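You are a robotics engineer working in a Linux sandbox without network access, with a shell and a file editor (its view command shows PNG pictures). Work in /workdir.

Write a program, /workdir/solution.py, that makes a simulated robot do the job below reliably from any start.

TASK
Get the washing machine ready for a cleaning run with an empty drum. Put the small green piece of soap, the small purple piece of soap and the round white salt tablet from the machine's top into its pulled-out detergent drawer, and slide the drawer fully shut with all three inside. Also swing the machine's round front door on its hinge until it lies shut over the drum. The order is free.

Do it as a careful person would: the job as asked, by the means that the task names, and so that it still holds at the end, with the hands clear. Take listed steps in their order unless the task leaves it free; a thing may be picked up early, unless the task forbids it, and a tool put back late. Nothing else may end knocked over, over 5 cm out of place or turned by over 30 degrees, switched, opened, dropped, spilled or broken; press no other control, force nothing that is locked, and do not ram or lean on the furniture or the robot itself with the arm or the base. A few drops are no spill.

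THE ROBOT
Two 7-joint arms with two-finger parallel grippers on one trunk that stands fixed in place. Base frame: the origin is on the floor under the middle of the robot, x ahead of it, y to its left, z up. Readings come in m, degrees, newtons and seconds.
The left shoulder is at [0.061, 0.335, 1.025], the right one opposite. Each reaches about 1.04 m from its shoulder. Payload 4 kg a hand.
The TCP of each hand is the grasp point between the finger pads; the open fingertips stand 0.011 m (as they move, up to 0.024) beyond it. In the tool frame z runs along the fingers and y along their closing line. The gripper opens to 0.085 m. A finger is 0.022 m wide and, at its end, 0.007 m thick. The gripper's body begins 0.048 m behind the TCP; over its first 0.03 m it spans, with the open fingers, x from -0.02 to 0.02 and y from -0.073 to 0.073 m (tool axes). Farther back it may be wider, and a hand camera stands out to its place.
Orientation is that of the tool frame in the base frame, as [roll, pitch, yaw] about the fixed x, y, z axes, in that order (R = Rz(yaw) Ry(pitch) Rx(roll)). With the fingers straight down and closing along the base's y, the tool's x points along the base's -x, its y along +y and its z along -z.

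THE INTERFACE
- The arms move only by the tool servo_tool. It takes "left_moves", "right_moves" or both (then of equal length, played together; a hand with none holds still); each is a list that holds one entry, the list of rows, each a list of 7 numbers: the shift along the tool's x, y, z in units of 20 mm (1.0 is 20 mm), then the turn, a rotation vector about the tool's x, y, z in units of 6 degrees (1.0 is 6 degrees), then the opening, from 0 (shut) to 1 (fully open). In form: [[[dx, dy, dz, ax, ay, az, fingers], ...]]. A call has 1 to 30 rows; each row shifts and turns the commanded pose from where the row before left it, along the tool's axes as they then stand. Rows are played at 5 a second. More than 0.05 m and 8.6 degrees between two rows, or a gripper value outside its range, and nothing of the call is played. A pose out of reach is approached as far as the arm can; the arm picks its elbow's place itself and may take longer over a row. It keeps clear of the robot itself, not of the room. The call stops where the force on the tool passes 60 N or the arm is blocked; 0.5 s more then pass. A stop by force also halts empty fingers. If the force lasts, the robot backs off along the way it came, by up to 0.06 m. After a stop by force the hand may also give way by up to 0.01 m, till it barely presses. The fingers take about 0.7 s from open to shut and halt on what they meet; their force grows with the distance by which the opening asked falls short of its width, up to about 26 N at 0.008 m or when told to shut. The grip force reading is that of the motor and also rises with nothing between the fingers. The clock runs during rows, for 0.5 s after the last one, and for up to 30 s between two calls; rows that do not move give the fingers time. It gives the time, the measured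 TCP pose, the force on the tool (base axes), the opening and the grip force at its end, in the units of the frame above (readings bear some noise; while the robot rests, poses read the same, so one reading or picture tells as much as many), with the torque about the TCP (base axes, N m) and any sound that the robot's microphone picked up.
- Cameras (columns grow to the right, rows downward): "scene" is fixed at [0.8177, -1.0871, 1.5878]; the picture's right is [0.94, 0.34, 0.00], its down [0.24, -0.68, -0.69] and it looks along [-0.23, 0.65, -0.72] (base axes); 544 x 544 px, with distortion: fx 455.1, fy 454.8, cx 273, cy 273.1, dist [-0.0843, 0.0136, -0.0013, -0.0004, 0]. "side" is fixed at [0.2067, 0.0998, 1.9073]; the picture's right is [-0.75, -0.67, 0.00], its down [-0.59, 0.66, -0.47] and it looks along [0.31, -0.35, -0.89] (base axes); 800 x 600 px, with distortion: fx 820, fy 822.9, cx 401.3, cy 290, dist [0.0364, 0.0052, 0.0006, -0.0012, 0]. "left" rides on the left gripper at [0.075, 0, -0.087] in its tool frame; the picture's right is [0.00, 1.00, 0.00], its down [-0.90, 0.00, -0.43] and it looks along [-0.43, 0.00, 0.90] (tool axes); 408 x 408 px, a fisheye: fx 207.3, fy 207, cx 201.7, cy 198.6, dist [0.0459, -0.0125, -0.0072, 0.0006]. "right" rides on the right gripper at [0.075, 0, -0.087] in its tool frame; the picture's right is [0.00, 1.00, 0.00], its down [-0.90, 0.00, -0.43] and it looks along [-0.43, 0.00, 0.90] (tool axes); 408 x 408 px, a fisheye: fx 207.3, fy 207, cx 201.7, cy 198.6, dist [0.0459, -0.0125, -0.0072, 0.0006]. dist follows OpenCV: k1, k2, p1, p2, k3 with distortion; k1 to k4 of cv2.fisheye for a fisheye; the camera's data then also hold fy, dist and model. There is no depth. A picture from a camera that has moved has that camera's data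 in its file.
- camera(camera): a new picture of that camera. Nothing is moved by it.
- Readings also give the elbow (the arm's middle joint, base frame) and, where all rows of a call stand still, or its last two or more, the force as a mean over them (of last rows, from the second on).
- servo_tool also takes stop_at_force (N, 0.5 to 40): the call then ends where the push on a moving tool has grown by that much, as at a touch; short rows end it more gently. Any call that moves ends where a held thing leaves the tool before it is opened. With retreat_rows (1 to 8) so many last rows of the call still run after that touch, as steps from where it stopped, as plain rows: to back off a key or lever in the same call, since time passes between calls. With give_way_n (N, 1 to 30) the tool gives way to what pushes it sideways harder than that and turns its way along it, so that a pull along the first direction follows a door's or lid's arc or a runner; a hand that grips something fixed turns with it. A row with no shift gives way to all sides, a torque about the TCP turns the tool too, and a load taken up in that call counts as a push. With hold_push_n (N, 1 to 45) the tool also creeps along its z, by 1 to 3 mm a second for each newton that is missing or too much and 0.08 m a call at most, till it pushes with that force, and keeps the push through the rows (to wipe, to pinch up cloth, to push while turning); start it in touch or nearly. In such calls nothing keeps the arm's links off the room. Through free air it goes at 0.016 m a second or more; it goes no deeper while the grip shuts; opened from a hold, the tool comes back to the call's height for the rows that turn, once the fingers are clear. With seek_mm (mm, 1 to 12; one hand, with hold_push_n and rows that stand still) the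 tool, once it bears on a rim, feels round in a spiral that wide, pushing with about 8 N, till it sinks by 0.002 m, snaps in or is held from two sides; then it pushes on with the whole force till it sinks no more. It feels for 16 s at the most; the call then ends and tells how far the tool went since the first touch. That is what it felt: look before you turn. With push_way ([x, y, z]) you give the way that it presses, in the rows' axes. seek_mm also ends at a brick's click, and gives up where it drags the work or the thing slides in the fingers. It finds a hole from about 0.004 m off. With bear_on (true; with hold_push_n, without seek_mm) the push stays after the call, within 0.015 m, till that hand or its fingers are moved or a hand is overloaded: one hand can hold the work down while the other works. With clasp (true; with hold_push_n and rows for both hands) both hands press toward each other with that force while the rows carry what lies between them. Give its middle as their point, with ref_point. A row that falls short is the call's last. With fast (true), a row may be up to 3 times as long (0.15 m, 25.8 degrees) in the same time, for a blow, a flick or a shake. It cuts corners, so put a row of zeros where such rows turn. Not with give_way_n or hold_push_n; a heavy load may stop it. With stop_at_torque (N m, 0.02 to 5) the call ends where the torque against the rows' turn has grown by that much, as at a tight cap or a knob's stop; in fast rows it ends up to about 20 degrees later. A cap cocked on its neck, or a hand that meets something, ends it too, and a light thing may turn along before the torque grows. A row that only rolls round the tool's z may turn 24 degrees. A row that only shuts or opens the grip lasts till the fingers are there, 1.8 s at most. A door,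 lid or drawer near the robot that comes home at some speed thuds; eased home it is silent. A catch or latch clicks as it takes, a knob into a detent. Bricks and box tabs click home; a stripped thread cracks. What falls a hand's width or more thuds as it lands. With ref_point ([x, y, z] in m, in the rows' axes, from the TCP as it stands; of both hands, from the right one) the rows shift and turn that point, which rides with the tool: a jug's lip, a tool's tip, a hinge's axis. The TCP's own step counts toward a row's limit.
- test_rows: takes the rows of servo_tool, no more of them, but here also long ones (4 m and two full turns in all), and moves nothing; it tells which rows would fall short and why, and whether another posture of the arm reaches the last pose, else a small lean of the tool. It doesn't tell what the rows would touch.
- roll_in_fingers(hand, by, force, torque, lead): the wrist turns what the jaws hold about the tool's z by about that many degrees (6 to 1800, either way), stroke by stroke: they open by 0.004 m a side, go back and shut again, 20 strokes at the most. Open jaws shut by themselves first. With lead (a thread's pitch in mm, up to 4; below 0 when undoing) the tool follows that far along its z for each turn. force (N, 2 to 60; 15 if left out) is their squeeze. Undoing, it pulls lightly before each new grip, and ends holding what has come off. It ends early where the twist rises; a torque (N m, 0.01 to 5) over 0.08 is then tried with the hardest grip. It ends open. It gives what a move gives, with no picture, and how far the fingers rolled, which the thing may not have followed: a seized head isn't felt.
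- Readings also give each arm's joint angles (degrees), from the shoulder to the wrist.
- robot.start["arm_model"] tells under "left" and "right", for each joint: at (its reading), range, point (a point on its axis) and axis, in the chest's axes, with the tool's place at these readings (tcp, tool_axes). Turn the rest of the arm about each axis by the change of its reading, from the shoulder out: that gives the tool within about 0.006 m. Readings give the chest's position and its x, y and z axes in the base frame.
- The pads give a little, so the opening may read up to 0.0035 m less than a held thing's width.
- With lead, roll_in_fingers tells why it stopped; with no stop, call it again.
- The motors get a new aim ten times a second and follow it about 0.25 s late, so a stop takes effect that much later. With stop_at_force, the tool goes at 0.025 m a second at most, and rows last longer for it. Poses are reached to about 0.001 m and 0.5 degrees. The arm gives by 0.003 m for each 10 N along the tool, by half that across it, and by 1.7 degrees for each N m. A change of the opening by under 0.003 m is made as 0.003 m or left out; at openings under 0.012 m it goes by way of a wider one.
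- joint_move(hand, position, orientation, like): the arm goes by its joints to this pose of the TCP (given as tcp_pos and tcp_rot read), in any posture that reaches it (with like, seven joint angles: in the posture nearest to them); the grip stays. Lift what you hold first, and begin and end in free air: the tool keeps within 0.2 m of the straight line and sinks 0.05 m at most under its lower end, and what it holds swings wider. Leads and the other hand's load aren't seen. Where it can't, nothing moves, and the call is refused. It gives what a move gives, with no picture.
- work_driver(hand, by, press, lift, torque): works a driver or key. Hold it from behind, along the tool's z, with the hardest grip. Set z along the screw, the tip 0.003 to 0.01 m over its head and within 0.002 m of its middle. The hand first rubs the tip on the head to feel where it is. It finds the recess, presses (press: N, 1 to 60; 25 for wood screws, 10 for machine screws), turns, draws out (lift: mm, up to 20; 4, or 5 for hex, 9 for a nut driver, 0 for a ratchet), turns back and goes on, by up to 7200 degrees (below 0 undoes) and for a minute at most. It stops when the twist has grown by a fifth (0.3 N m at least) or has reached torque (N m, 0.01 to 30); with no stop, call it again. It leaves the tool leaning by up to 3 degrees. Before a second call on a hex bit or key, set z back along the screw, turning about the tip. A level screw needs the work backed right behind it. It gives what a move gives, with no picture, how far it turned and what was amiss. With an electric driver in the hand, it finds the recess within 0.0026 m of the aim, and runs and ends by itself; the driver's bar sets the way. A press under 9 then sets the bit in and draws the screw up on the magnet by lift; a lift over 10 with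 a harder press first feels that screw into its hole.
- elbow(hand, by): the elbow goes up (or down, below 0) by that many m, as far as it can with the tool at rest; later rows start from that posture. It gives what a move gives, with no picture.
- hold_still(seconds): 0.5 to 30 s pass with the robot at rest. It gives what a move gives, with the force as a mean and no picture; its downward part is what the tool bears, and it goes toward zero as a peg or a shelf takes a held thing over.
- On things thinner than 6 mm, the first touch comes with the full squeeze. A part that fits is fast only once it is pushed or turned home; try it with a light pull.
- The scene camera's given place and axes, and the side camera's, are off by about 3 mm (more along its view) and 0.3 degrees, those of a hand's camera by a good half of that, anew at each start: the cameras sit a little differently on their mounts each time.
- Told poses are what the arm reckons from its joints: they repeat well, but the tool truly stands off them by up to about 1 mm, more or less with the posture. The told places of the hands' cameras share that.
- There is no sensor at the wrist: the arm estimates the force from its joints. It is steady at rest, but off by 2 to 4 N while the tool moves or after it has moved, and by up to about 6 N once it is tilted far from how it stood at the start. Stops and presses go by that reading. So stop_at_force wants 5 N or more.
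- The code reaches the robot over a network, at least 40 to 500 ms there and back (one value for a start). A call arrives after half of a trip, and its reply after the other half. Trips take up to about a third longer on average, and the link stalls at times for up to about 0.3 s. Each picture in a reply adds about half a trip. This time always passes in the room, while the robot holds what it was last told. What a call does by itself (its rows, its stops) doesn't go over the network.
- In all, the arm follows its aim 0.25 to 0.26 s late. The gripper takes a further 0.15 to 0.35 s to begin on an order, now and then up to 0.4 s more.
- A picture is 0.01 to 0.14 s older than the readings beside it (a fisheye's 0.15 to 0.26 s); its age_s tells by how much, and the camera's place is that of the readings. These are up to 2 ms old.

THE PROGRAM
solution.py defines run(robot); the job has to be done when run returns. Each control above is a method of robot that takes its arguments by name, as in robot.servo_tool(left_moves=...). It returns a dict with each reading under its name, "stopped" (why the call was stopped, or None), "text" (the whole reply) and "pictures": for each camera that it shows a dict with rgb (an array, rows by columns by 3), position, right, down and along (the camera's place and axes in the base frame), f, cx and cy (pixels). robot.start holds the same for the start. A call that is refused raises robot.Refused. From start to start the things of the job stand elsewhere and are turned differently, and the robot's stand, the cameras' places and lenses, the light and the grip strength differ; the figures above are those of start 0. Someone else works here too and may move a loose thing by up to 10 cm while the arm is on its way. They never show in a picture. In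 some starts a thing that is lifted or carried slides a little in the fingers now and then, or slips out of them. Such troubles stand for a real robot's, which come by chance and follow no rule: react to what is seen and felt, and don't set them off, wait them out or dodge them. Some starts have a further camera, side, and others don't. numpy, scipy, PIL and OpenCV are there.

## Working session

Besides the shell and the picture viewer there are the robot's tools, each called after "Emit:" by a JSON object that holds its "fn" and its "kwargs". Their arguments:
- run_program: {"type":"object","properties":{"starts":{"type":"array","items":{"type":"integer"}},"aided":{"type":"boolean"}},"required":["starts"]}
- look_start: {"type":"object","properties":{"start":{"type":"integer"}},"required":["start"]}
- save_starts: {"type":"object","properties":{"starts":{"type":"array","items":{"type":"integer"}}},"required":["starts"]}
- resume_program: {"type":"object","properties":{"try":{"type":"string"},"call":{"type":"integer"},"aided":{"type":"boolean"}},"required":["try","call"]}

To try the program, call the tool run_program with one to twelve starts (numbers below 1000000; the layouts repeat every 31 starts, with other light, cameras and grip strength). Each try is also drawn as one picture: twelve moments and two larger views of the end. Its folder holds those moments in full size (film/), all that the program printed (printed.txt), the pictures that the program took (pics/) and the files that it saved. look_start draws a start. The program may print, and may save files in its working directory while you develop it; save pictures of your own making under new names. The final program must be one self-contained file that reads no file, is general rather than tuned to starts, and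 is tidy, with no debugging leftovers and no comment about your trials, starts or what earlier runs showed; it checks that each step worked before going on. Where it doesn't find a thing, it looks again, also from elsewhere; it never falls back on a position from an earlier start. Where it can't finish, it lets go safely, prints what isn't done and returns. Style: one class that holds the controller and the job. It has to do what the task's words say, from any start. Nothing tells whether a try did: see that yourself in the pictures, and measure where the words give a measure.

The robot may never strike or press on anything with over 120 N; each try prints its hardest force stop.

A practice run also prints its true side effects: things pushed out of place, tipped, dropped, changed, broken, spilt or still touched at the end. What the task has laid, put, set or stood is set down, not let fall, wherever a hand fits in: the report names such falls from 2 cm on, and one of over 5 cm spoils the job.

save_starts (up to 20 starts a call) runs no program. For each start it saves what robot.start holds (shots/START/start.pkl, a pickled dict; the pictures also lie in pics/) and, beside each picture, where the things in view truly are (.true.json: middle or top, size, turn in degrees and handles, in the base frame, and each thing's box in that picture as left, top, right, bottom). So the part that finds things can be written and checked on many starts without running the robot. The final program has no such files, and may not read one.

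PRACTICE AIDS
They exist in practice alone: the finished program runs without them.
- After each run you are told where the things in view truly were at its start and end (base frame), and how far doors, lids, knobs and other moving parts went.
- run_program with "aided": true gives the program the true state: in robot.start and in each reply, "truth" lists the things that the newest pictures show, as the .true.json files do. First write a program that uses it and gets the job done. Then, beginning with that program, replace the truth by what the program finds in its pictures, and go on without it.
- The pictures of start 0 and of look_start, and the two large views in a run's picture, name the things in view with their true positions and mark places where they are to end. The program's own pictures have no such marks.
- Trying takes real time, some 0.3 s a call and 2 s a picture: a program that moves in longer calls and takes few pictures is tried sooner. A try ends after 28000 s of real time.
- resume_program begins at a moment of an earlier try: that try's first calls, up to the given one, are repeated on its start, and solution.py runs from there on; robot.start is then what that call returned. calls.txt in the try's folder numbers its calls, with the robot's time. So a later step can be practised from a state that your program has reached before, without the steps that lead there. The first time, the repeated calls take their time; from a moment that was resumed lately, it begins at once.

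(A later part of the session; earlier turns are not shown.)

View /workdir/dev/dr.png

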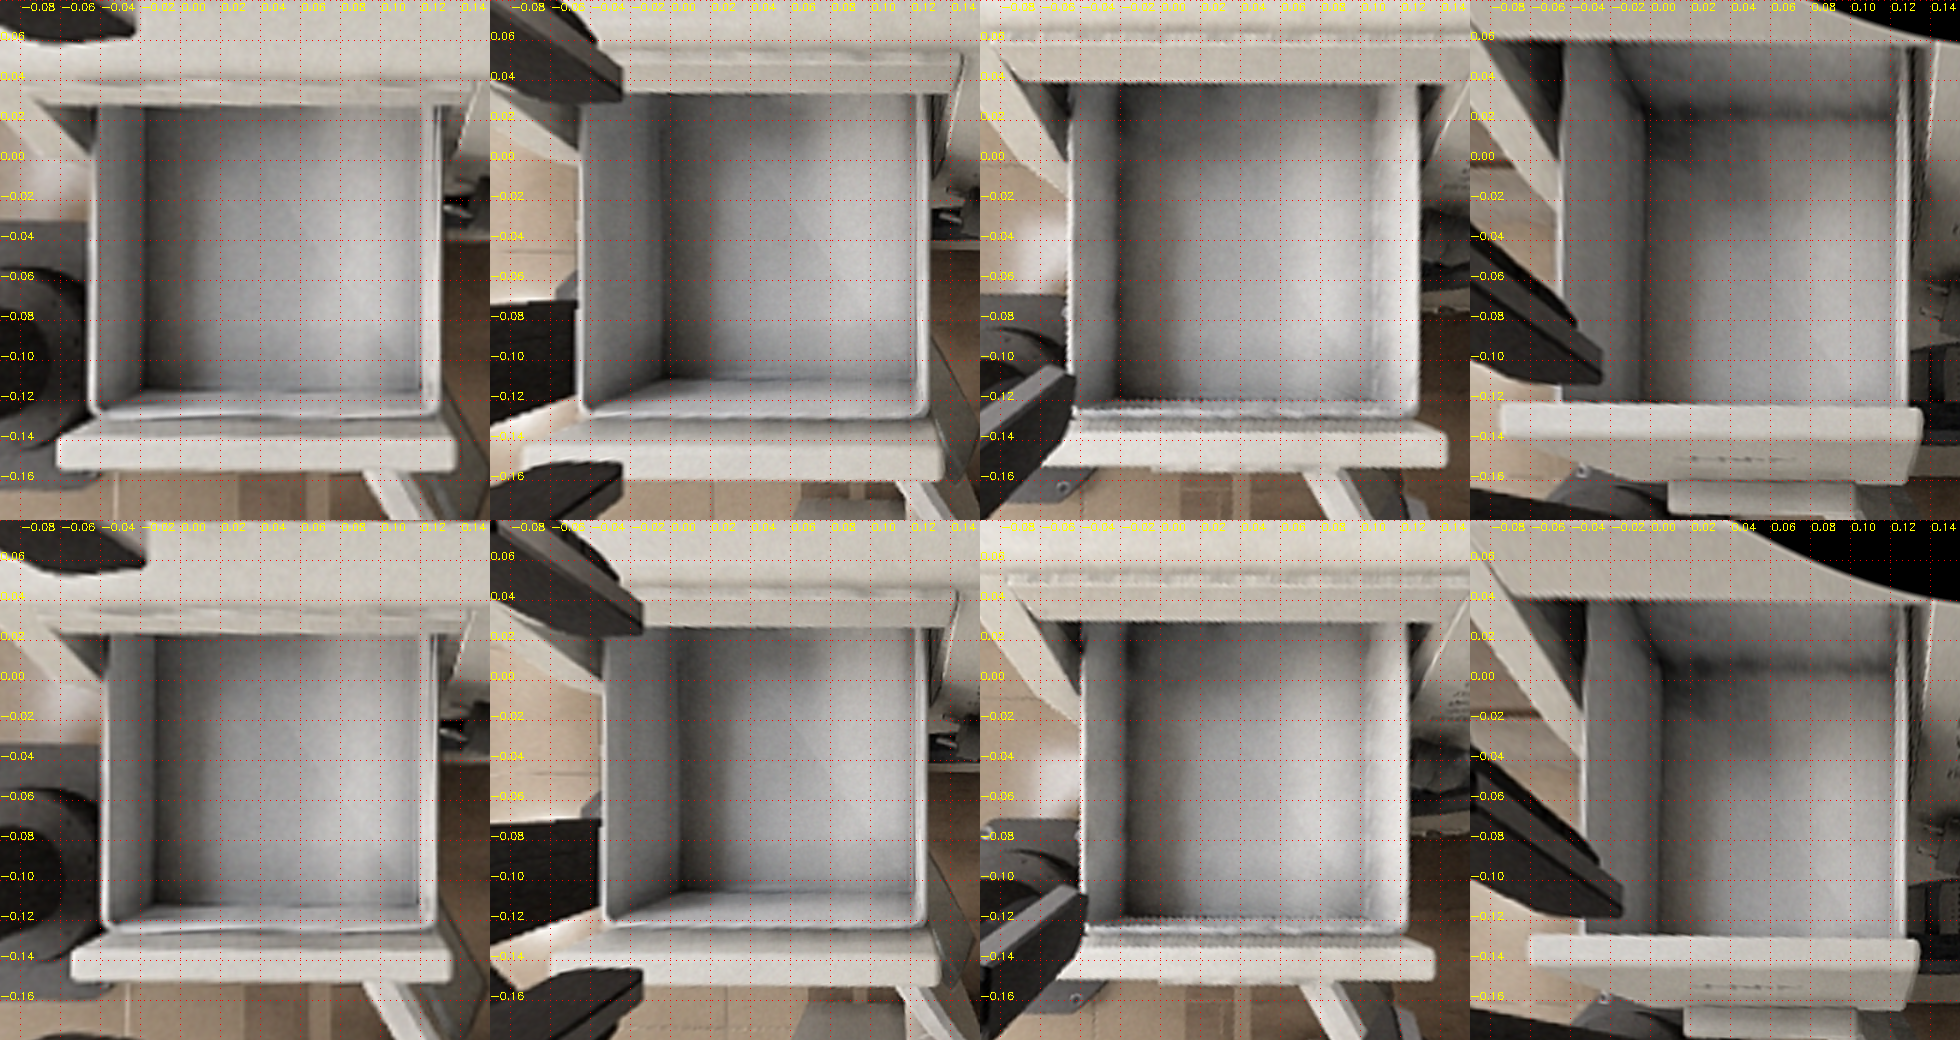

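```bash
cd /workdir; cat > dev/aided.py <<'E'
import json
import numpy as np
from scipy.spatial.transform import Rotation

TOP=0.85; FLOOR=0.72
SIZES={'green':(0.043,0.025,0.014),'purple':(0.036,0.030,0.013),'tablet':(0.027,0.027,0.016)}
BOXES=np.array([[[-0.25,0.25,0],[-0.122,1,2]],[[-0.2,0.66,0],[1,1,2]],[[0.22,0.54,0],[0.40,0.7,1.15]],[[0.56,0.08,0],[0.8,0.7,1.15]]])
class Job:
    def __init__(s,robot):
        s.robot=robot; s.state=robot.start; s.truth=robot.start['truth']; s.grip=1.0; s.log=[]
        door=[t for t in s.truth if t['name']=='washing machine door'][0]
        c=np.sqrt(.5); s.origin=np.array([*door['pivot'][:2],0]); s.axes=np.array([[c,c,0],[-c,c,0],[0,0,1]])
        s.shoulder=(np.array([0.061,-0.335,1.025])-s.origin)@s.axes
        s.cord=np.array([[np.interp(w,[0.02,.1,.2,.28,.36,.48,.56],[.18,.19,.205,.208,.196,.198,.19]),w,0.855,0.006] for w in np.arange(0.02,0.56,0.008)])
    @staticmethod
    def attitude(h,t):
        return Rotation.from_euler('ZY',[h,-t],degrees=True).as_matrix()@np.diag([1.,-1,-1])
    def tool(s,hand='right'):
        return np.array(s.state[hand+'_tcp_pos']),Rotation.from_euler('xyz',s.state[hand+'_tcp_rot'],degrees=True).as_matrix()
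    def pose(s):
        p,R=s.tool(); R=s.axes.T@R
        h=np.degrees(np.arctan2(R[0,1],-R[1,1])); h=(h+180)%360-180
        return np.array([*((p-s.origin)@s.axes),h,np.degrees(np.arctan2(R[2,0],-R[2,2]))])
    def play(s,frames,hand='right',grip=None,**kw):
        for i in range(0,len(frames),30):
            p,R=s.tool(hand); rows=[]
            for q,S in frames[i:i+30]:
                rows.append([float(x) for x in (*(R.T@(q-p)/0.02),*(Rotation.from_matrix(R.T@S).as_rotvec(degrees=True)/6),s.grip if grip is None else grip)]); p,R=q,S
            s.state=s.robot.servo_tool(**{hand+'_moves':[rows]},**kw)
            snd=[l for l in s.state['text'].split('\n') if not l.startswith(('left','right_','chest','time','right joints'))]
            if hand=='right': print('  t',s.state['time'],np.round(s.pose(),4),'err',np.round((s.tool()[0]-p)*1000,1),'gap',s.state['right_finger_gap'],s.state['right_gripper_force'],'F',s.state['right_wrist_force'],'q',s.state['right_joint angles'],'el',np.round((np.array(s.state['right_elbow'])-s.origin)@s.axes,2),s.state['stopped'],snd)
            if s.state['stopped']: return False
        return True
    def move(s,*poses,step=0.03,**kw):
        a=s.pose(); fr=[]
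        for b in poses:
            b=np.array(b,float)
            n=int(max(1,np.ceil(np.linalg.norm(b[:3]-a[:3])/step),np.ceil(np.linalg.norm(b[3:]-a[3:])/7.5)))
            for k in range(1,n+1):
                q=a+(b-a)*k/n; fr.append((s.origin+s.axes@q[:3],s.axes@s.attitude(*q[3:])))
            a=b
        return s.play(fr,**kw)
    def jaws(s,gap,rows=1):
        s.grip=gap/0.085
        s.state=s.robot.servo_tool(right_moves=[[[0,0,0,0,0,0,s.grip]]*rows])
        print('  jaws',gap,s.state['right_finger_gap'],s.state['right_gripper_force'],s.state['stopped'],np.round(s.pose(),4))
    def look(s,tag,cam='right'):
        r=s.robot.camera(camera=cam); s.truth=r['truth']
        s.log.append(dict(tag=tag,cam=cam,truth=r['truth'],pos=list(map(float,r['pictures'][cam]['position'])),gap=s.state['right_finger_gap'],pose=list(s.pose())))
        json.dump(s.log,open('looks.json','w'))
        return r['pictures'][cam]
    def items(s):
        o={}
        for t in s.truth:
            if t['name'] in('salt tablet','soap end'):
                n='tablet' if t['name'][1]=='a' else 'green' if t['size'][0]>0.04 else 'purple'
                o[n]=np.array([*((np.array(t['centre'])-s.origin)@s.axes),t['yaw']+45])
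        return o
    @staticmethod
    def tip(g): return np.sqrt(0.0575**2-(g/2-0.0055)**2)-0.033
    def balls(s,g):
        t=s.tip(g); h=g/2
        half=[(x,h+0.0035,t-z,0.004) for x in(-0.008,0,0.008) for z in(0.003,0.012,0.024)]
        half+=[(x,y,z,0.009) for x in(-0.01,0.01) for y,z in((h+0.024,t-0.051),(0.06,-0.072),(0.06,-0.087))]
        half+=[(-0.05,0.012,-0.093,0.012),(0.075,0.033,-0.155,0.02),(0.087,0.005,-0.10,0.02)]
        half=np.array(half)
        return np.vstack([half,half*[1,-1,1,1],[(0,0,-z,r) for z,r in((.11,.04),(.15,.04),(.2,.042),(.25,.046),(.31,.058))]])
    def wrist(s,pose): return pose[:3]-0.31*s.attitude(*pose[3:])[:,2]
    def stretch(s,pose): return np.linalg.norm(s.wrist(pose)-s.shoulder)
    def clearance(s,pose,g,clutter):
        b=s.balls(g); c=pose[:3]+b[:,:3]@s.attitude(*pose[3:]).T; r=b[:,3]
        w=s.wrist(pose); back=(s.shoulder-w)*[1,1,0]; back/=np.linalg.norm(back)
        c=np.vstack([c,w+0.07*back,w+0.14*back]); r=np.r_[r,0.05,0.05]
        d=np.maximum(BOXES[:,0]-c[:,None],c[:,None]-BOXES[:,1])
        room=(np.linalg.norm(d.clip(0),axis=2)+d.max(2).clip(None,0)-r[:,None]).min()
        things=(np.linalg.norm(c[:,None]-clutter[:,:3],axis=2)-r[:,None]-clutter[:,3]).min()
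        return room,things
    def clutter(s,items,skip):
        o=[s.cord]
        for n,p in items.items():
            if n!=skip:
                L,W,H=SIZES[n]; d=np.array([np.cos(np.radians(p[3])),np.sin(np.radians(p[3])),0])
                e=np.array([-d[1],d[0],0])
                o.append([[*(p[:3]+a*d*(L/2-0.007)+b*e*(W/2-0.007)),0.008] for a in(-1,0,1) for b in(-1,0,1)])
        return np.vstack(o)
    def pinch(s,spot,heading,tilt,width):
        t=np.radians(tilt); tip=s.tip(width)
        low=tip*np.cos(t)+0.011*np.sin(t); apex=tip*np.sin(t)-0.011*np.cos(t)
        h=0.008
        ahead=(min(h/max(np.tan(t),1e-6),0.022/np.cos(t)-h*np.tan(t))-h*np.tan(t))/2
        o=apex+ahead; a=np.radians(heading)
        return np.array([spot[0]-o*np.cos(a),spot[1]-o*np.sin(a),spot[2]+low+0.0015,heading,tilt])
    def hover(s,pose,d=0.06):
        z=s.attitude(*pose[3:])[:,2]; v=np.array([0,0,1])-z; v/=np.linalg.norm(v)
        return pose+[*(v*d),0,0]
    def plan(s,name,p,clutter):
        L,W,H=SIZES[name]; best=None
        az=np.degrees(np.arctan2(*(p[:2]-s.shoulder[:2])[::-1]))
        for heading in p[3]+np.arange(-360,361,7.5):
            if not -60<heading<150: continue
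            rel=np.radians(heading-p[3]); skew=abs((heading-p[3]+45)%90-45) if name!='tablet' else 0
            width=abs(L*np.sin(rel))+abs(W*np.cos(rel)) if name!='tablet' else W
            across=abs(np.sin(rel))>0.7 and name!='tablet'
            for tilt in(0,10,20,28,35,42,48,54):
                pose=s.pinch([p[0],p[1],TOP],heading,tilt,L if across else W); up=s.hover(pose)
                far=max(s.stretch(pose),s.stretch(up))
                if far>0.728: continue
                gap=width+0.016
                room,things=np.minimum(s.clearance(pose,gap,clutter),s.clearance(up,gap,clutter))
                cost=tilt/60+(tilt>10)+skew/12+0.4*across*(L-W)/0.018+abs(heading-az)/300+max(0,far-0.705)*40+max(0,0.025-room)*100+max(0,0.008-room)*600+max(0,0.008-things)*300
                if best is None or cost<best[0]: best=(cost,pose,gap,L if across else W,skew,far,room,things)
        return best
    def travel(s,goal,gap,clutter):
        a=s.pose(); opts=[]
        for via in([],[[0.10,0.08,max(a[2],goal[2]),60,max(a[4],goal[4])/2]],[[0.12,0.12,max(a[2],goal[2]),a[3],a[4]],[0.12,0.12,max(a[2],goal[2]),goal[3],goal[4]]]):
            pts=[a,*map(np.array,via),goal]
            path=[x+(y-x)*k for x,y in zip(pts,pts[1:]) for k in np.linspace(0,1,12)]
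            room=min(s.clearance(q,gap,clutter)[0] for q in path); far=max(s.stretch(q) for q in path)
            ends=min(s.clearance(q,gap,clutter)[0] for q in(a,goal))
            ok=min(room-min(ends-0.002,0.03),0)+min(0.73-far,0)
            opts.append((ok,via))
            if ok==0: break
        ok,via=max(opts,key=lambda o:o[0]); print('  travel',ok,len(via))
        return s.move(*via,goal)
    def park(s):
        p,R=s.tool('left')
        if p[1]<0.25:
            a=np.array([0.29,p[1],1.13]); b=np.array([0.29,0.3,1.13])
            s.play([(x,R) for x in np.vstack([np.linspace(p,a,10)[1:],np.linspace(a,b,12)[1:]])],'left',1.0)
    def do(s):
        s.park()
        s.move([0.08,-0.10,1.12,-60,0],[0.06,-0.10,1.0,0,15]); s.look('drawer')
        s.move([0.12,0.0,1.10,55,25]); s.look('survey1')
        s.move([0.10,0.26,1.04,80,40]); s.look('survey2')
        s.move([0.30,0.15,1.04,50,40]); s.look('survey3')
        slots=[0.092,-0.008,0.042]
        for k in range(12):
            it={n:p for n,p in s.items().items() if p[2]>0.8}
            if not it: break
            name=min(it,key=lambda n:np.linalg.norm(it[n][:2]-s.shoulder[:2]))
            cl=s.clutter(it,name)
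            cost,pose,gap,width,*info=s.plan(name,it[name],cl)
            print(name,np.round(it[name],3),'plan',round(cost,2),np.round(pose,3),gap,np.round(info,3))
            s.grip=gap/0.085
            s.travel(s.hover(pose),gap,cl); s.look('hover '+name)
            if np.linalg.norm(s.items()[name][:2]-it[name][:2])>0.002: print('MOVED',s.items()[name]); continue
            s.move(s.hover(pose,0.02)); s.move(pose,step=0.005,stop_at_force=8); s.look('down '+name)
            s.jaws(0)
            up=pose+[0,0,0.02,0,0]
            ok=s.move(up); s.look('held '+name)
            if not ok or s.state['right_finger_gap']<0.015:
                print('LOST'); s.jaws(gap); s.move(s.hover(pose)); s.look('lost'); continue
            width=s.state['right_finger_gap']+0.002
            if pose[4]>10:
                end=s.pinch([0.07,0.13,TOP],65,pose[4],width)
                ok=s.travel(end+[0,0,0.02,0,0],width,cl)
                if ok: s.move(end,step=0.005,stop_at_force=6)
                s.jaws(width+0.012); s.move(s.hover(s.pose())); s.look('staged '+name)
            else:
                end=s.pinch([slots[0],-0.059,FLOOR],0,pose[4],width)
                ok=s.travel(np.array([end[0]+0.01,0.08,up[2],0,end[4]]),width,cl)
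                if ok: ok=s.move([*end[:2],up[2],*end[3:]],end+[0,0,0.015,0,0])
                if ok: s.move(end,step=0.005,stop_at_force=6); s.look('set '+name); s.look('set','scene')
                s.jaws(width+0.008); q=s.pose(); q[2]=0.93
                s.move(q,[0.06,-0.10,1.0,0,15]); s.look('drawer')
                if s.items()[name][2]<0.8: slots.pop(0)
            print(s.items())
        s.grip=0
        s.move([0.042,-0.20,0.92,-90,0],[0.042,-0.19,0.80,-90,0]); s.look('front')
        s.move([0.042,-0.07,0.80,-90,-12],[0.042,0.0,0.80,-90,-18],step=0.01,stop_at_force=12)
        print([t for t in s.state.get('truth',[]) if 'drawer' in t['name']])
        s.look('pushed'); print([t for t in s.truth if 'drawer' in t['name']])
        q=s.pose(); s.move(q+[0,-0.05,0,0,0],[0.10,-0.12,0.88,-90,-10]); s.look('shut drawer')
        s.move([0.12,-0.22,0.80,-100,0]); s.look('door'); s.look('door','scene')
        def on(angle,off):
            a=np.radians(angle); d=np.array([np.cos(a),-np.sin(a)]); n=np.array([-np.sin(a),-np.cos(a)])
            lean=np.interp(angle,[0,60],[30,12]); h=np.interp(angle,[0,60],[-90,-135])
            tipp=np.array([*(0.32*d+off*n),0.58]); R=s.attitude(h,-lean)
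            return np.array([*(tipp-R@[-0.011,0,0.024]),h,-lean])
        a=on(60,0.05); s.move([*a[:2],0.78,*a[3:]],a); s.look('door near')
        s.move(*[on(x,0.015) for x in np.arange(60,-5,-4)],stop_at_force=15)
        s.look('door pushed'); print([t for t in s.truth if 'door' in t['name']])
        q=s.pose(); s.move(q+[0,-0.05,0,0,0],[0.25,-0.16,0.80,-90,-10]); s.look('door shut'); s.look('door shut','scene')
        print([t for t in s.truth if 'door' in t['name']])
def run(robot):
    np.set_printoptions(suppress=True,linewidth=200)
    Job(robot).do()
E
cp dev/aided.py solution.py
```

```text
(no output)
```

Emit:
{"fn": "run_program", "kwargs": {"starts": [2], "aided": true}}

```text
start 2: the program ran to its end; ended at 117 s after 73 calls; force stops 0; side effects: none; picture: runs/004_start2/film.png
truly, at the start (base frame, m): salt tablet middle [0.511, -0.144, 0.858], turned 80.0 degrees; detergent drawer top [0.448, -0.269, 0.72], turned -45.0 degrees; soap end middle [0.621, -0.182, 0.857], turned -123.0 degrees; soap end middle [0.668, 0.026, 0.857], turned 51.0 degrees; detergent drawer middle [0.436, -0.281, 0.748], slid to 0.15 (shut 0.0, open 0.16); washing machine door middle [0.412, -0.422, 0.44], turned to 60.0 degrees (shut 0.0, open 150.0); iron plug middle [0.51, 0.268, 0.948], turned -135.0 degrees; washing machine programme dial middle [0.646, -0.396, 0.765], turned to -0.0 degrees (shut 0.0, open 315.0); washing machine cord middle [0.802, -0.12, 0.83]
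truly, at the end (base frame, m): salt tablet middle [0.586, -0.201, 0.728], turned 16.0 degrees; soap end middle [0.514, -0.128, 0.727], turned 136.0 degrees; soap end middle [0.55, -0.165, 0.727], turned -44.0 degrees; detergent drawer middle [0.542, -0.175, 0.748], slid to -0.0 (shut 0.0, open 0.16); washing machine door middle [0.625, -0.35, 0.44], turned to -0.0 degrees (shut 0.0, open 150.0); washing machine programme dial middle [0.646, -0.396, 0.765], turned to -0.0 degrees (shut 0.0, open 315.0); washing machine plug middle [0.579, -0.338, 0.685], turned -149.0 degrees; washing machine temperature button middle [0.721, -0.462, 0.752], slid to -0.0 (shut 0.0, open 0.003); washing machine start button middle [0.788, -0.527, 0.742], slid to -0.0 (shut 0.0, open 0.003); iron plug middle [0.51, 0.268, 0.948], turned -135.0 degrees
truly, parts that move: detergent drawer slides from 0 (shut) to 160 (open) mm: 150 at the start, -0 to 150 on the way, -0 at the end; washing machine door turns from 0 (shut) to 150 (open) degrees: 60 at the start, -0 to 60 on the way, -0 at the end; washing machine programme dial turns from 0 (shut) to 315 (open) degrees: -0 at the start, -0 to -0 on the way, -0 at the end; washing machine temperature button slides from 0 (shut) to 3 (open) mm: -0 at the start, -0 to -0 on the way, -0 at the end; washer tap turns from 0 (shut) to 170 (open) degrees: -0 at the start, -0 to -0 on the way, -0 at the end; washing machine start button slides from 0 (shut) to 3 (open) mm: -0 at the start, -0 to -0 on the way, -0 at the end; washing machine drum turns from 0 (shut) to 360 (open) degrees: 0 at the start, 0 to 0 on the way, 0 at the end
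, 125.3, -76.1, 38.5, -68.2] el [-0.14 -0.11  1.36] stopped in row 21 (right hand): the force on the tool changed by as much as was asked; the commanded pose now lies on the row's line, as far along as the tool got ['heard: thud', "stopped in row 21 (right hand): the force on the tool changed by as much as was asked; the commanded pose now lies on the row's line, as far along as the tool got"]
[{'name': 'detergent drawer', 'centre': [0.542, -0.175, 0.748], 'handles': [[0.479, -0.238, 0.727]], 'moves': 'slides', 'axis': [-0.71, -0.71, 0.0], 'now': -0.0, 'shut_open': [0.0, 0.16]}]
[{'name': 'detergent drawer', 'centre': [0.542, -0.175, 0.748], 'handles': [[0.479, -0.238, 0.727]], 'moves': 'slides', 'axis': [-0.71, -0.71, 0.0], 'now': -0.0, 'shut_open': [0.0, 0.16]}]
  t 92.8 [  0.0998  -0.1199   0.8806 -90.0371 -10.7001] err [-0.1  0.2  0.6] gap 0.0 33.0 F [0.1, 0.8, -1.7] q [33.0, 28.6, 60.9, 120.9, -47.3, 50.7, -78.2] el [-0.14 -0.17  1.39] None []
  t 94.6 [  0.1203  -0.2203   0.8006 -99.6      0.4   ] err [ 0.  -0.4  0.6] gap 0.0 33.2 F [0.4, 0.6, 0.2] q [20.9, 40.4, 57.6, 125.8, -52.3, 43.3, -71.9] el [-0.07 -0.12  1.34] None []
  t 97.9 [   0.1051   -0.3137    0.6    -135.2     -11.9   ] err [-0.6 -0.  -1.2] gap 0.0 32.5 F [-0.9, 0.8, 1.0] q [-14.8, 74.7, 33.7, 139.8, -133.8, 55.5, -13.7] el [ 0.17 -0.17  1.13] None []
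  t 113.8 [  0.3206  -0.0427   0.5971 -90.1985 -29.5001] err [-19.9 -20.4   1.8] gap 0.0 30.8 F [-0.2, -1.6, 1.6] q [-12.6, 74.7, 23.3, 82.4, -85.4, 48.0, -44.2] el [ 0.16 -0.16  1.13] stopped in row 18 (right hand): the force on the tool changed by as much as was asked; the commanded pose now lies on the row's line, as far along as the tool got ['heard: click', "stopped in row 18 (right hand): the force on the tool changed by as much as was asked; the commanded pose now lies on the row's line, as far along as the tool got"]
[{'name': 'washing machine door', 'centre': [0.625, -0.35, 0.44], 'handles': [[0.76, -0.534, 0.44]], 'moves': 'turns', 'axis': [0.0, 0.0, -1.0], 'pivot': [0.456, -0.201, 0.44], 'now': -0.0, 'shut_open': [0.0, 150.0]}]
  t 116.5 [  0.2502  -0.163    0.7983 -90.1181 -10.4   ] err [-1.9 -2.3 -1.7] gap 0.0 33.0 F [-0.5, 1.4, 1.3] q [2.5, 46.5, 45.4, 103.1, -55.4, 53.2, -63.7] el [ 0.03 -0.15  1.31] None []
[{'name': 'washing machine door', 'centre': [0.625, -0.35, 0.44], 'handles': [[0.76, -0.534, 0.44]], 'moves': 'turns', 'axis': [0.0, 0.0, -1.0], 'pivot': [0.456, -0.201, 0.44], 'now': -0.0, 'shut_open': [0.0, 150.0]}]
```

```bash
cd /workdir; cut -c1-230 runs/004_start2/printed.txt | grep -v "^\[{" | head -75
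```

```text
  t 9.3 [ 0.0603 -0.1005  0.9998 -0.0261 15.1   ] err [-0.1 -0.6 -0.2] gap 0.0853 0.2 F [1.1, 2.7, 1.8] q [30.9, 5.2, 19.6, 112.5, 13.3, 55.0, -63.4] el [-0.17 -0.33  1.44] None []
  t 12.3 [ 0.1187  0.0005  1.0998 54.9574 25.2   ] err [-0.6  1.3 -0.2] gap 0.0853 0.0 F [-0.3, 1.3, 1.9] q [19.4, 5.6, 17.8, 96.3, -6.2, 53.5, 10.5] el [-0.16 -0.33  1.44] None []
  t 15.5 [ 0.1005  0.2592  1.0402 80.028  39.8002] err [-0.3 -0.9  0.2] gap 0.0853 0.0 F [0.1, 0.1, 2.2] q [14.7, 30.1, 0.4, 80.6, -24.5, 33.8, 36.7] el [-0.08 -0.19  1.39] None []
  t 17.8 [ 0.3001  0.15    1.0394 50.1841 39.8015] err [ 0.1 -0.  -0.6] gap 0.0853 0.0 F [0.8, 1.5, 0.2] q [8.7, 31.8, 14.3, 78.3, -22.2, 32.4, 20.6] el [-0.05 -0.19  1.38] None []
tablet [ -0.001   0.079   0.858 125.   ] plan 0.01 [-0.001  0.079  0.875 65.     0.   ] 0.043 [0.    0.536 0.131 0.07 ]
  travel 0 0
  t 20.9 [-0.0013  0.0793  0.9339 64.9997  0.1   ] err [ 0.1  0.  -1.5] gap 0.0432 0.0 F [1.1, 3.2, 0.9] q [32.7, 30.1, 16.0, 88.4, -8.7, 62.7, 5.2] el [-0.14 -0.16  1.39] None []
  t 22.0 [-0.0009  0.0791  0.896  64.9     0.    ] err [ 0.3 -0.4  0.6] gap 0.0432 0.1 F [0.1, 1.3, 0.1] q [32.1, 32.8, 15.2, 91.5, -9.5, 56.9, 5.9] el [-0.13 -0.15  1.38] None []
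  t 23.6 [-0.0016  0.0793  0.8746 64.8997  0.1   ] err [ 0.   0.2 -0.8] gap 0.0432 0.0 F [2.4, 2.0, -0.6] q [31.8, 34.4, 14.7, 93.2, -10.0, 53.7, 6.2] el [-0.13 -0.14  1.37] None []
  jaws 0 0.0269 40.4 None [-0.0011  0.0791  0.8745 64.9     0.    ]
  t 26.4 [-0.0021  0.0794  0.8963 64.9     0.    ] err [-0.3  0.6  0.9] gap 0.0269 40.6 F [1.5, 2.1, 1.3] q [31.7, 32.7, 14.7, 91.6, -9.6, 56.9, 5.9] el [-0.13 -0.15  1.38] None []
  travel 0 0
  t 29.6 [0.1018 0.081  0.8948 0.4    0.1   ] err [ 0.6  0.9 -0.6] gap 0.0269 40.7 F [-0.8, 1.5, 2.7] q [30.0, 40.7, 31.5, 81.0, -22.1, 64.5, -39.7] el [-0.11 -0.11  1.34] None []
  t 32.4 [ 0.0911 -0.0593  0.7603 -0.1     0.1   ] err [-0.8  0.4  0. ] gap 0.0269 40.9 F [1.6, 2.2, 0.3] q [19.5, 41.6, 24.0, 112.5, -30.4, 32.2, -19.8] el [-0.06 -0.12  1.34] None []
  t 33.7 [ 0.0926 -0.0589  0.7455 -0.1002  0.1   ] err [ 0.5 -0.3  0.2] gap 0.0269 41.2 F [1.0, 3.1, -1.2] q [18.4, 43.5, 22.6, 112.4, -31.5, 30.2, -18.8] el [-0.05 -0.11  1.33] None []
  jaws 0.0369 0.0377 0.0 None [ 0.0926 -0.0589  0.7458 -0.1002  0.1   ]
  t 38.5 [ 0.0611 -0.1001  0.9998 -0.0743 14.9   ] err [ 0.7 -0.9 -0.2] gap 0.0377 0.1 F [-0.5, 1.4, 0.5] q [50.7, 5.8, 42.2, 112.9, 10.0, 54.3, -59.4] el [-0.19 -0.32  1.44] None []
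{'tablet': array([ 0.09192388, -0.05798276,  0.728     , 61.        ]), 'green': array([  0.10323759,   0.13010765,   0.857     , -78.        ]), 'purple': array([-0.0106066 ,  0.31041988,  0.857     , 96.        ])}
green [  0.103   0.13    0.857 -78.   ] plan 0.14 [  0.103   0.13    0.876 102.      0.   ] 0.04100000000000001 [0.    0.621 0.165 0.052]
  travel 0 0
  t 42.0 [  0.1027   0.1304   0.9347 102.      -0.2   ] err [-0.2  0.6 -0.9] gap 0.0415 0.1 F [0.4, 1.5, 0.7] q [22.3, 42.2, 15.2, 65.8, -10.4, 73.5, 49.1] el [-0.07 -0.11  1.34] None []
  t 43.1 [  0.1036   0.1298   0.8956 101.8     -0.2   ] err [ 0.  -0.5  0. ] gap 0.0415 0.1 F [-1.4, 2.2, 2.1] q [22.0, 44.1, 14.5, 69.6, -10.8, 67.8, 49.5] el [-0.07 -0.1   1.33] None []
  t 44.6 [  0.1025   0.1309   0.8758 102.399    0.3   ] err [0.  1.1 0.2] gap 0.0415 0.0 F [0.5, -1.5, 0.5] q [21.9, 45.0, 13.9, 71.8, -11.0, 64.2, 50.2] el [-0.07 -0.1   1.32] None []
  jaws 0 0.0248 40.8 None [  0.1025   0.1308   0.8757 102.4017   0.5   ]
  t 46.9 [  0.1037   0.13     0.8955 101.8     -0.2   ] err [ 0.2 -0.4 -0.1] gap 0.0248 40.9 F [0.9, 1.0, -0.5] q [21.8, 44.1, 14.2, 69.6, -10.5, 67.7, 49.3] el [-0.07 -0.1   1.33] None []
  travel 0 0
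  t 50.4 [0.0016 0.0802 0.8961 0.1003 0.1   ] err [-0.2  0.4  0.5] gap 0.0248 41.1 F [1.3, 0.3, 2.4] q [47.6, 36.9, 41.5, 92.0, -27.0, 61.2, -43.5] el [-0.19 -0.11  1.36] None []
  t 53.1 [-0.0079 -0.0598  0.7602 -0.1997 -0.1   ] err [-0.5 -0.6 -0.3] gap 0.0248 40.8 F [0.4, 1.2, 1.6] q [35.3, 38.7, 28.7, 123.6, -40.6, 27.4, -20.0] el [-0.14 -0.11  1.35] None []
  t 54.2 [-0.0081 -0.0585  0.7464  0.3002  0.1   ] err [0.3 0.5 0.9] gap 0.0248 40.9 F [-1.4, 0.7, 3.6] q [33.3, 40.4, 25.7, 124.0, -42.8, 24.4, -17.7] el [-0.13 -0.1   1.34] None []
  jaws 0.0348 0.0347 0.1 None [-0.008  -0.0583  0.7452  0.3002  0.1   ]
  t 58.4 [ 0.0594 -0.1003  1.0012 -0.1745 14.8   ] err [-0.6  0.2  1.2] gap 0.0347 0.0 F [-0.4, 0.9, 1.3] q [63.2, 6.7, 56.5, 113.1, 7.4, 54.3, -56.4] el [-0.2  -0.32  1.44] None []
{'tablet': array([ 0.09192388, -0.05798276,  0.728     , 61.        ]), 'green': array([ -0.0106066 ,  -0.05727565,   0.727     , 181.        ]), 'purple': array([-0.0106066 ,  0.31041988,  0.857     , 96.        ])}
purple [-0.011  0.31   0.857 96.   ] plan 0.23 [-0.01   0.307  0.877 96.    10.   ] 0.046 [0.    0.684 0.043 0.158]
  travel 0 0
  t 62.0 [-0.0093  0.3018  0.935  96.066   9.8001] err [ 0.  -0.6 -1.5] gap 0.0469 0.1 F [1.2, 0.9, 0.5] q [34.1, 53.0, 16.7, 44.8, -18.1, 74.9, 29.7] el [-0.12 -0.04  1.28] None []
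  t 63.0 [-0.011   0.3061  0.8967 95.9826 10.    ] err [-0.3  0.9  0. ] gap 0.0462 0.0 F [-0.4, 2.8, 1.5] q [34.3, 54.8, 16.1, 48.1, -18.3, 69.7, 30.2] el [-0.12 -0.03  1.27] None []
  t 64.4 [-0.0105  0.307   0.8759 95.9828  9.9   ] err [-0.5 -0.1 -0.9] gap 0.0462 0.1 F [0.5, -0.4, 1.4] q [34.3, 55.9, 15.7, 49.7, -18.5, 67.1, 30.6] el [-0.12 -0.03  1.26] None []
  jaws 0 0.0296 41.0 None [-0.0105  0.3071  0.8762 95.9826 10.    ]
  t 67.1 [-0.0093  0.3072  0.8975 95.9715 10.3002] err [ 0.6 -0.8  0.7] gap 0.0296 41.1 F [1.9, 0.3, 0.6] q [33.7, 54.9, 15.4, 47.7, -18.4, 69.9, 30.3] el [-0.12 -0.03  1.26] None []
  travel 0 0
  t 70.4 [ 0.0484  0.0801  0.897   0.0132 10.0004] err [-0.3  0.5  0.2] gap 0.0296 40.6 F [2.6, 0.4, -0.7] q [52.3, 39.5, 48.8, 92.4, -24.3, 56.1, -43.9] el [-0.22 -0.1   1.35] None []
  t 73.0 [ 0.0398 -0.0582  0.7616  0.0177 10.2   ] err [ 1.2 -0.  -0. ] gap 0.0296 40.6 F [1.4, 1.8, 0.4] q [38.4, 39.7, 31.6, 124.5, -37.3, 18.2, -23.6] el [-0.15 -0.1   1.35] None []
  t 74.3 [ 0.0388 -0.0586  0.7472  0.0175 10.1   ] err [0.2 0.4 0.6] gap 0.0296 40.8 F [0.1, 0.8, 3.6] q [36.1, 41.4, 28.4, 124.8, -39.0, 15.4, -22.4] el [-0.14 -0.1   1.34] None []
  jaws 0.0396 0.0394 0.1 None [ 0.0387 -0.0589  0.7458  0.     10.1   ]
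  t 78.3 [ 0.0608 -0.1004  1.0005  0.2523 14.7008] err [ 0.3 -0.9  0.5] gap 0.0394 0.1 F [2.3, 1.0, 1.0] q [73.2, 8.4, 69.5, 113.7, 3.6, 53.3, -51.3] el [-0.21 -0.31  1.44] None []
{'tablet': array([ 0.09192388, -0.05798276,  0.728     , 61.        ]), 'green': array([ -0.0106066 ,  -0.05727565,   0.727     , 181.        ]), 'purple': array([ 0.04101219, -0.05798276,  0.727     ,  1.        ])}
  t 82.6 [  0.0424  -0.192    0.7999 -90.4012   0.7   ] err [-1.1 -1.7 -0.1] gap 0.0 32.6 F [1.3, 0.0, 1.4] q [34.0, 35.8, 57.1, 134.8, -53.2, 37.0, -70.8] el [-0.13 -0.13  1.36] None []
  t 90.9 [  0.0414  -0.0147   0.8008 -90.0595 -17.3001] err [-10.8 -10.    0.8] gap 0.0 30.9 F [0.2, -0.4, 3.2] q [35.6, 37.8, 44.5, 125.3, -76.1, 38.5, -68.2] el [-0.14 -0.11  1.36] stopped in row 21 (right hand): the force on th
  t 92.8 [  0.0998  -0.1199   0.8806 -90.0371 -10.7001] err [-0.1  0.2  0.6] gap 0.0 33.0 F [0.1, 0.8, -1.7] q [33.0, 28.6, 60.9, 120.9, -47.3, 50.7, -78.2] el [-0.14 -0.17  1.39] None []
  t 94.6 [  0.1203  -0.2203   0.8006 -99.6      0.4   ] err [ 0.  -0.4  0.6] gap 0.0 33.2 F [0.4, 0.6, 0.2] q [20.9, 40.4, 57.6, 125.8, -52.3, 43.3, -71.9] el [-0.07 -0.12  1.34] None []
  t 97.9 [   0.1051   -0.3137    0.6    -135.2     -11.9   ] err [-0.6 -0.  -1.2] gap 0.0 32.5 F [-0.9, 0.8, 1.0] q [-14.8, 74.7, 33.7, 139.8, -133.8, 55.5, -13.7] el [ 0.17 -0.17  1.13] None []
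  t 113.8 [  0.3206  -0.0427   0.5971 -90.1985 -29.5001] err [-19.9 -20.4   1.8] gap 0.0 30.8 F [-0.2, -1.6, 1.6] q [-12.6, 74.7, 23.3, 82.4, -85.4, 48.0, -44.2] el [ 0.16 -0.16  1.13] stopped in row 18 (right hand): the force on 
  t 116.5 [  0.2502  -0.163    0.7983 -90.1181 -10.4   ] err [-1.9 -2.3 -1.7] gap 0.0 33.0 F [-0.5, 1.4, 1.3] q [2.5, 46.5, 45.4, 103.1, -55.4, 53.2, -63.7] el [ 0.03 -0.15  1.31] None []
```

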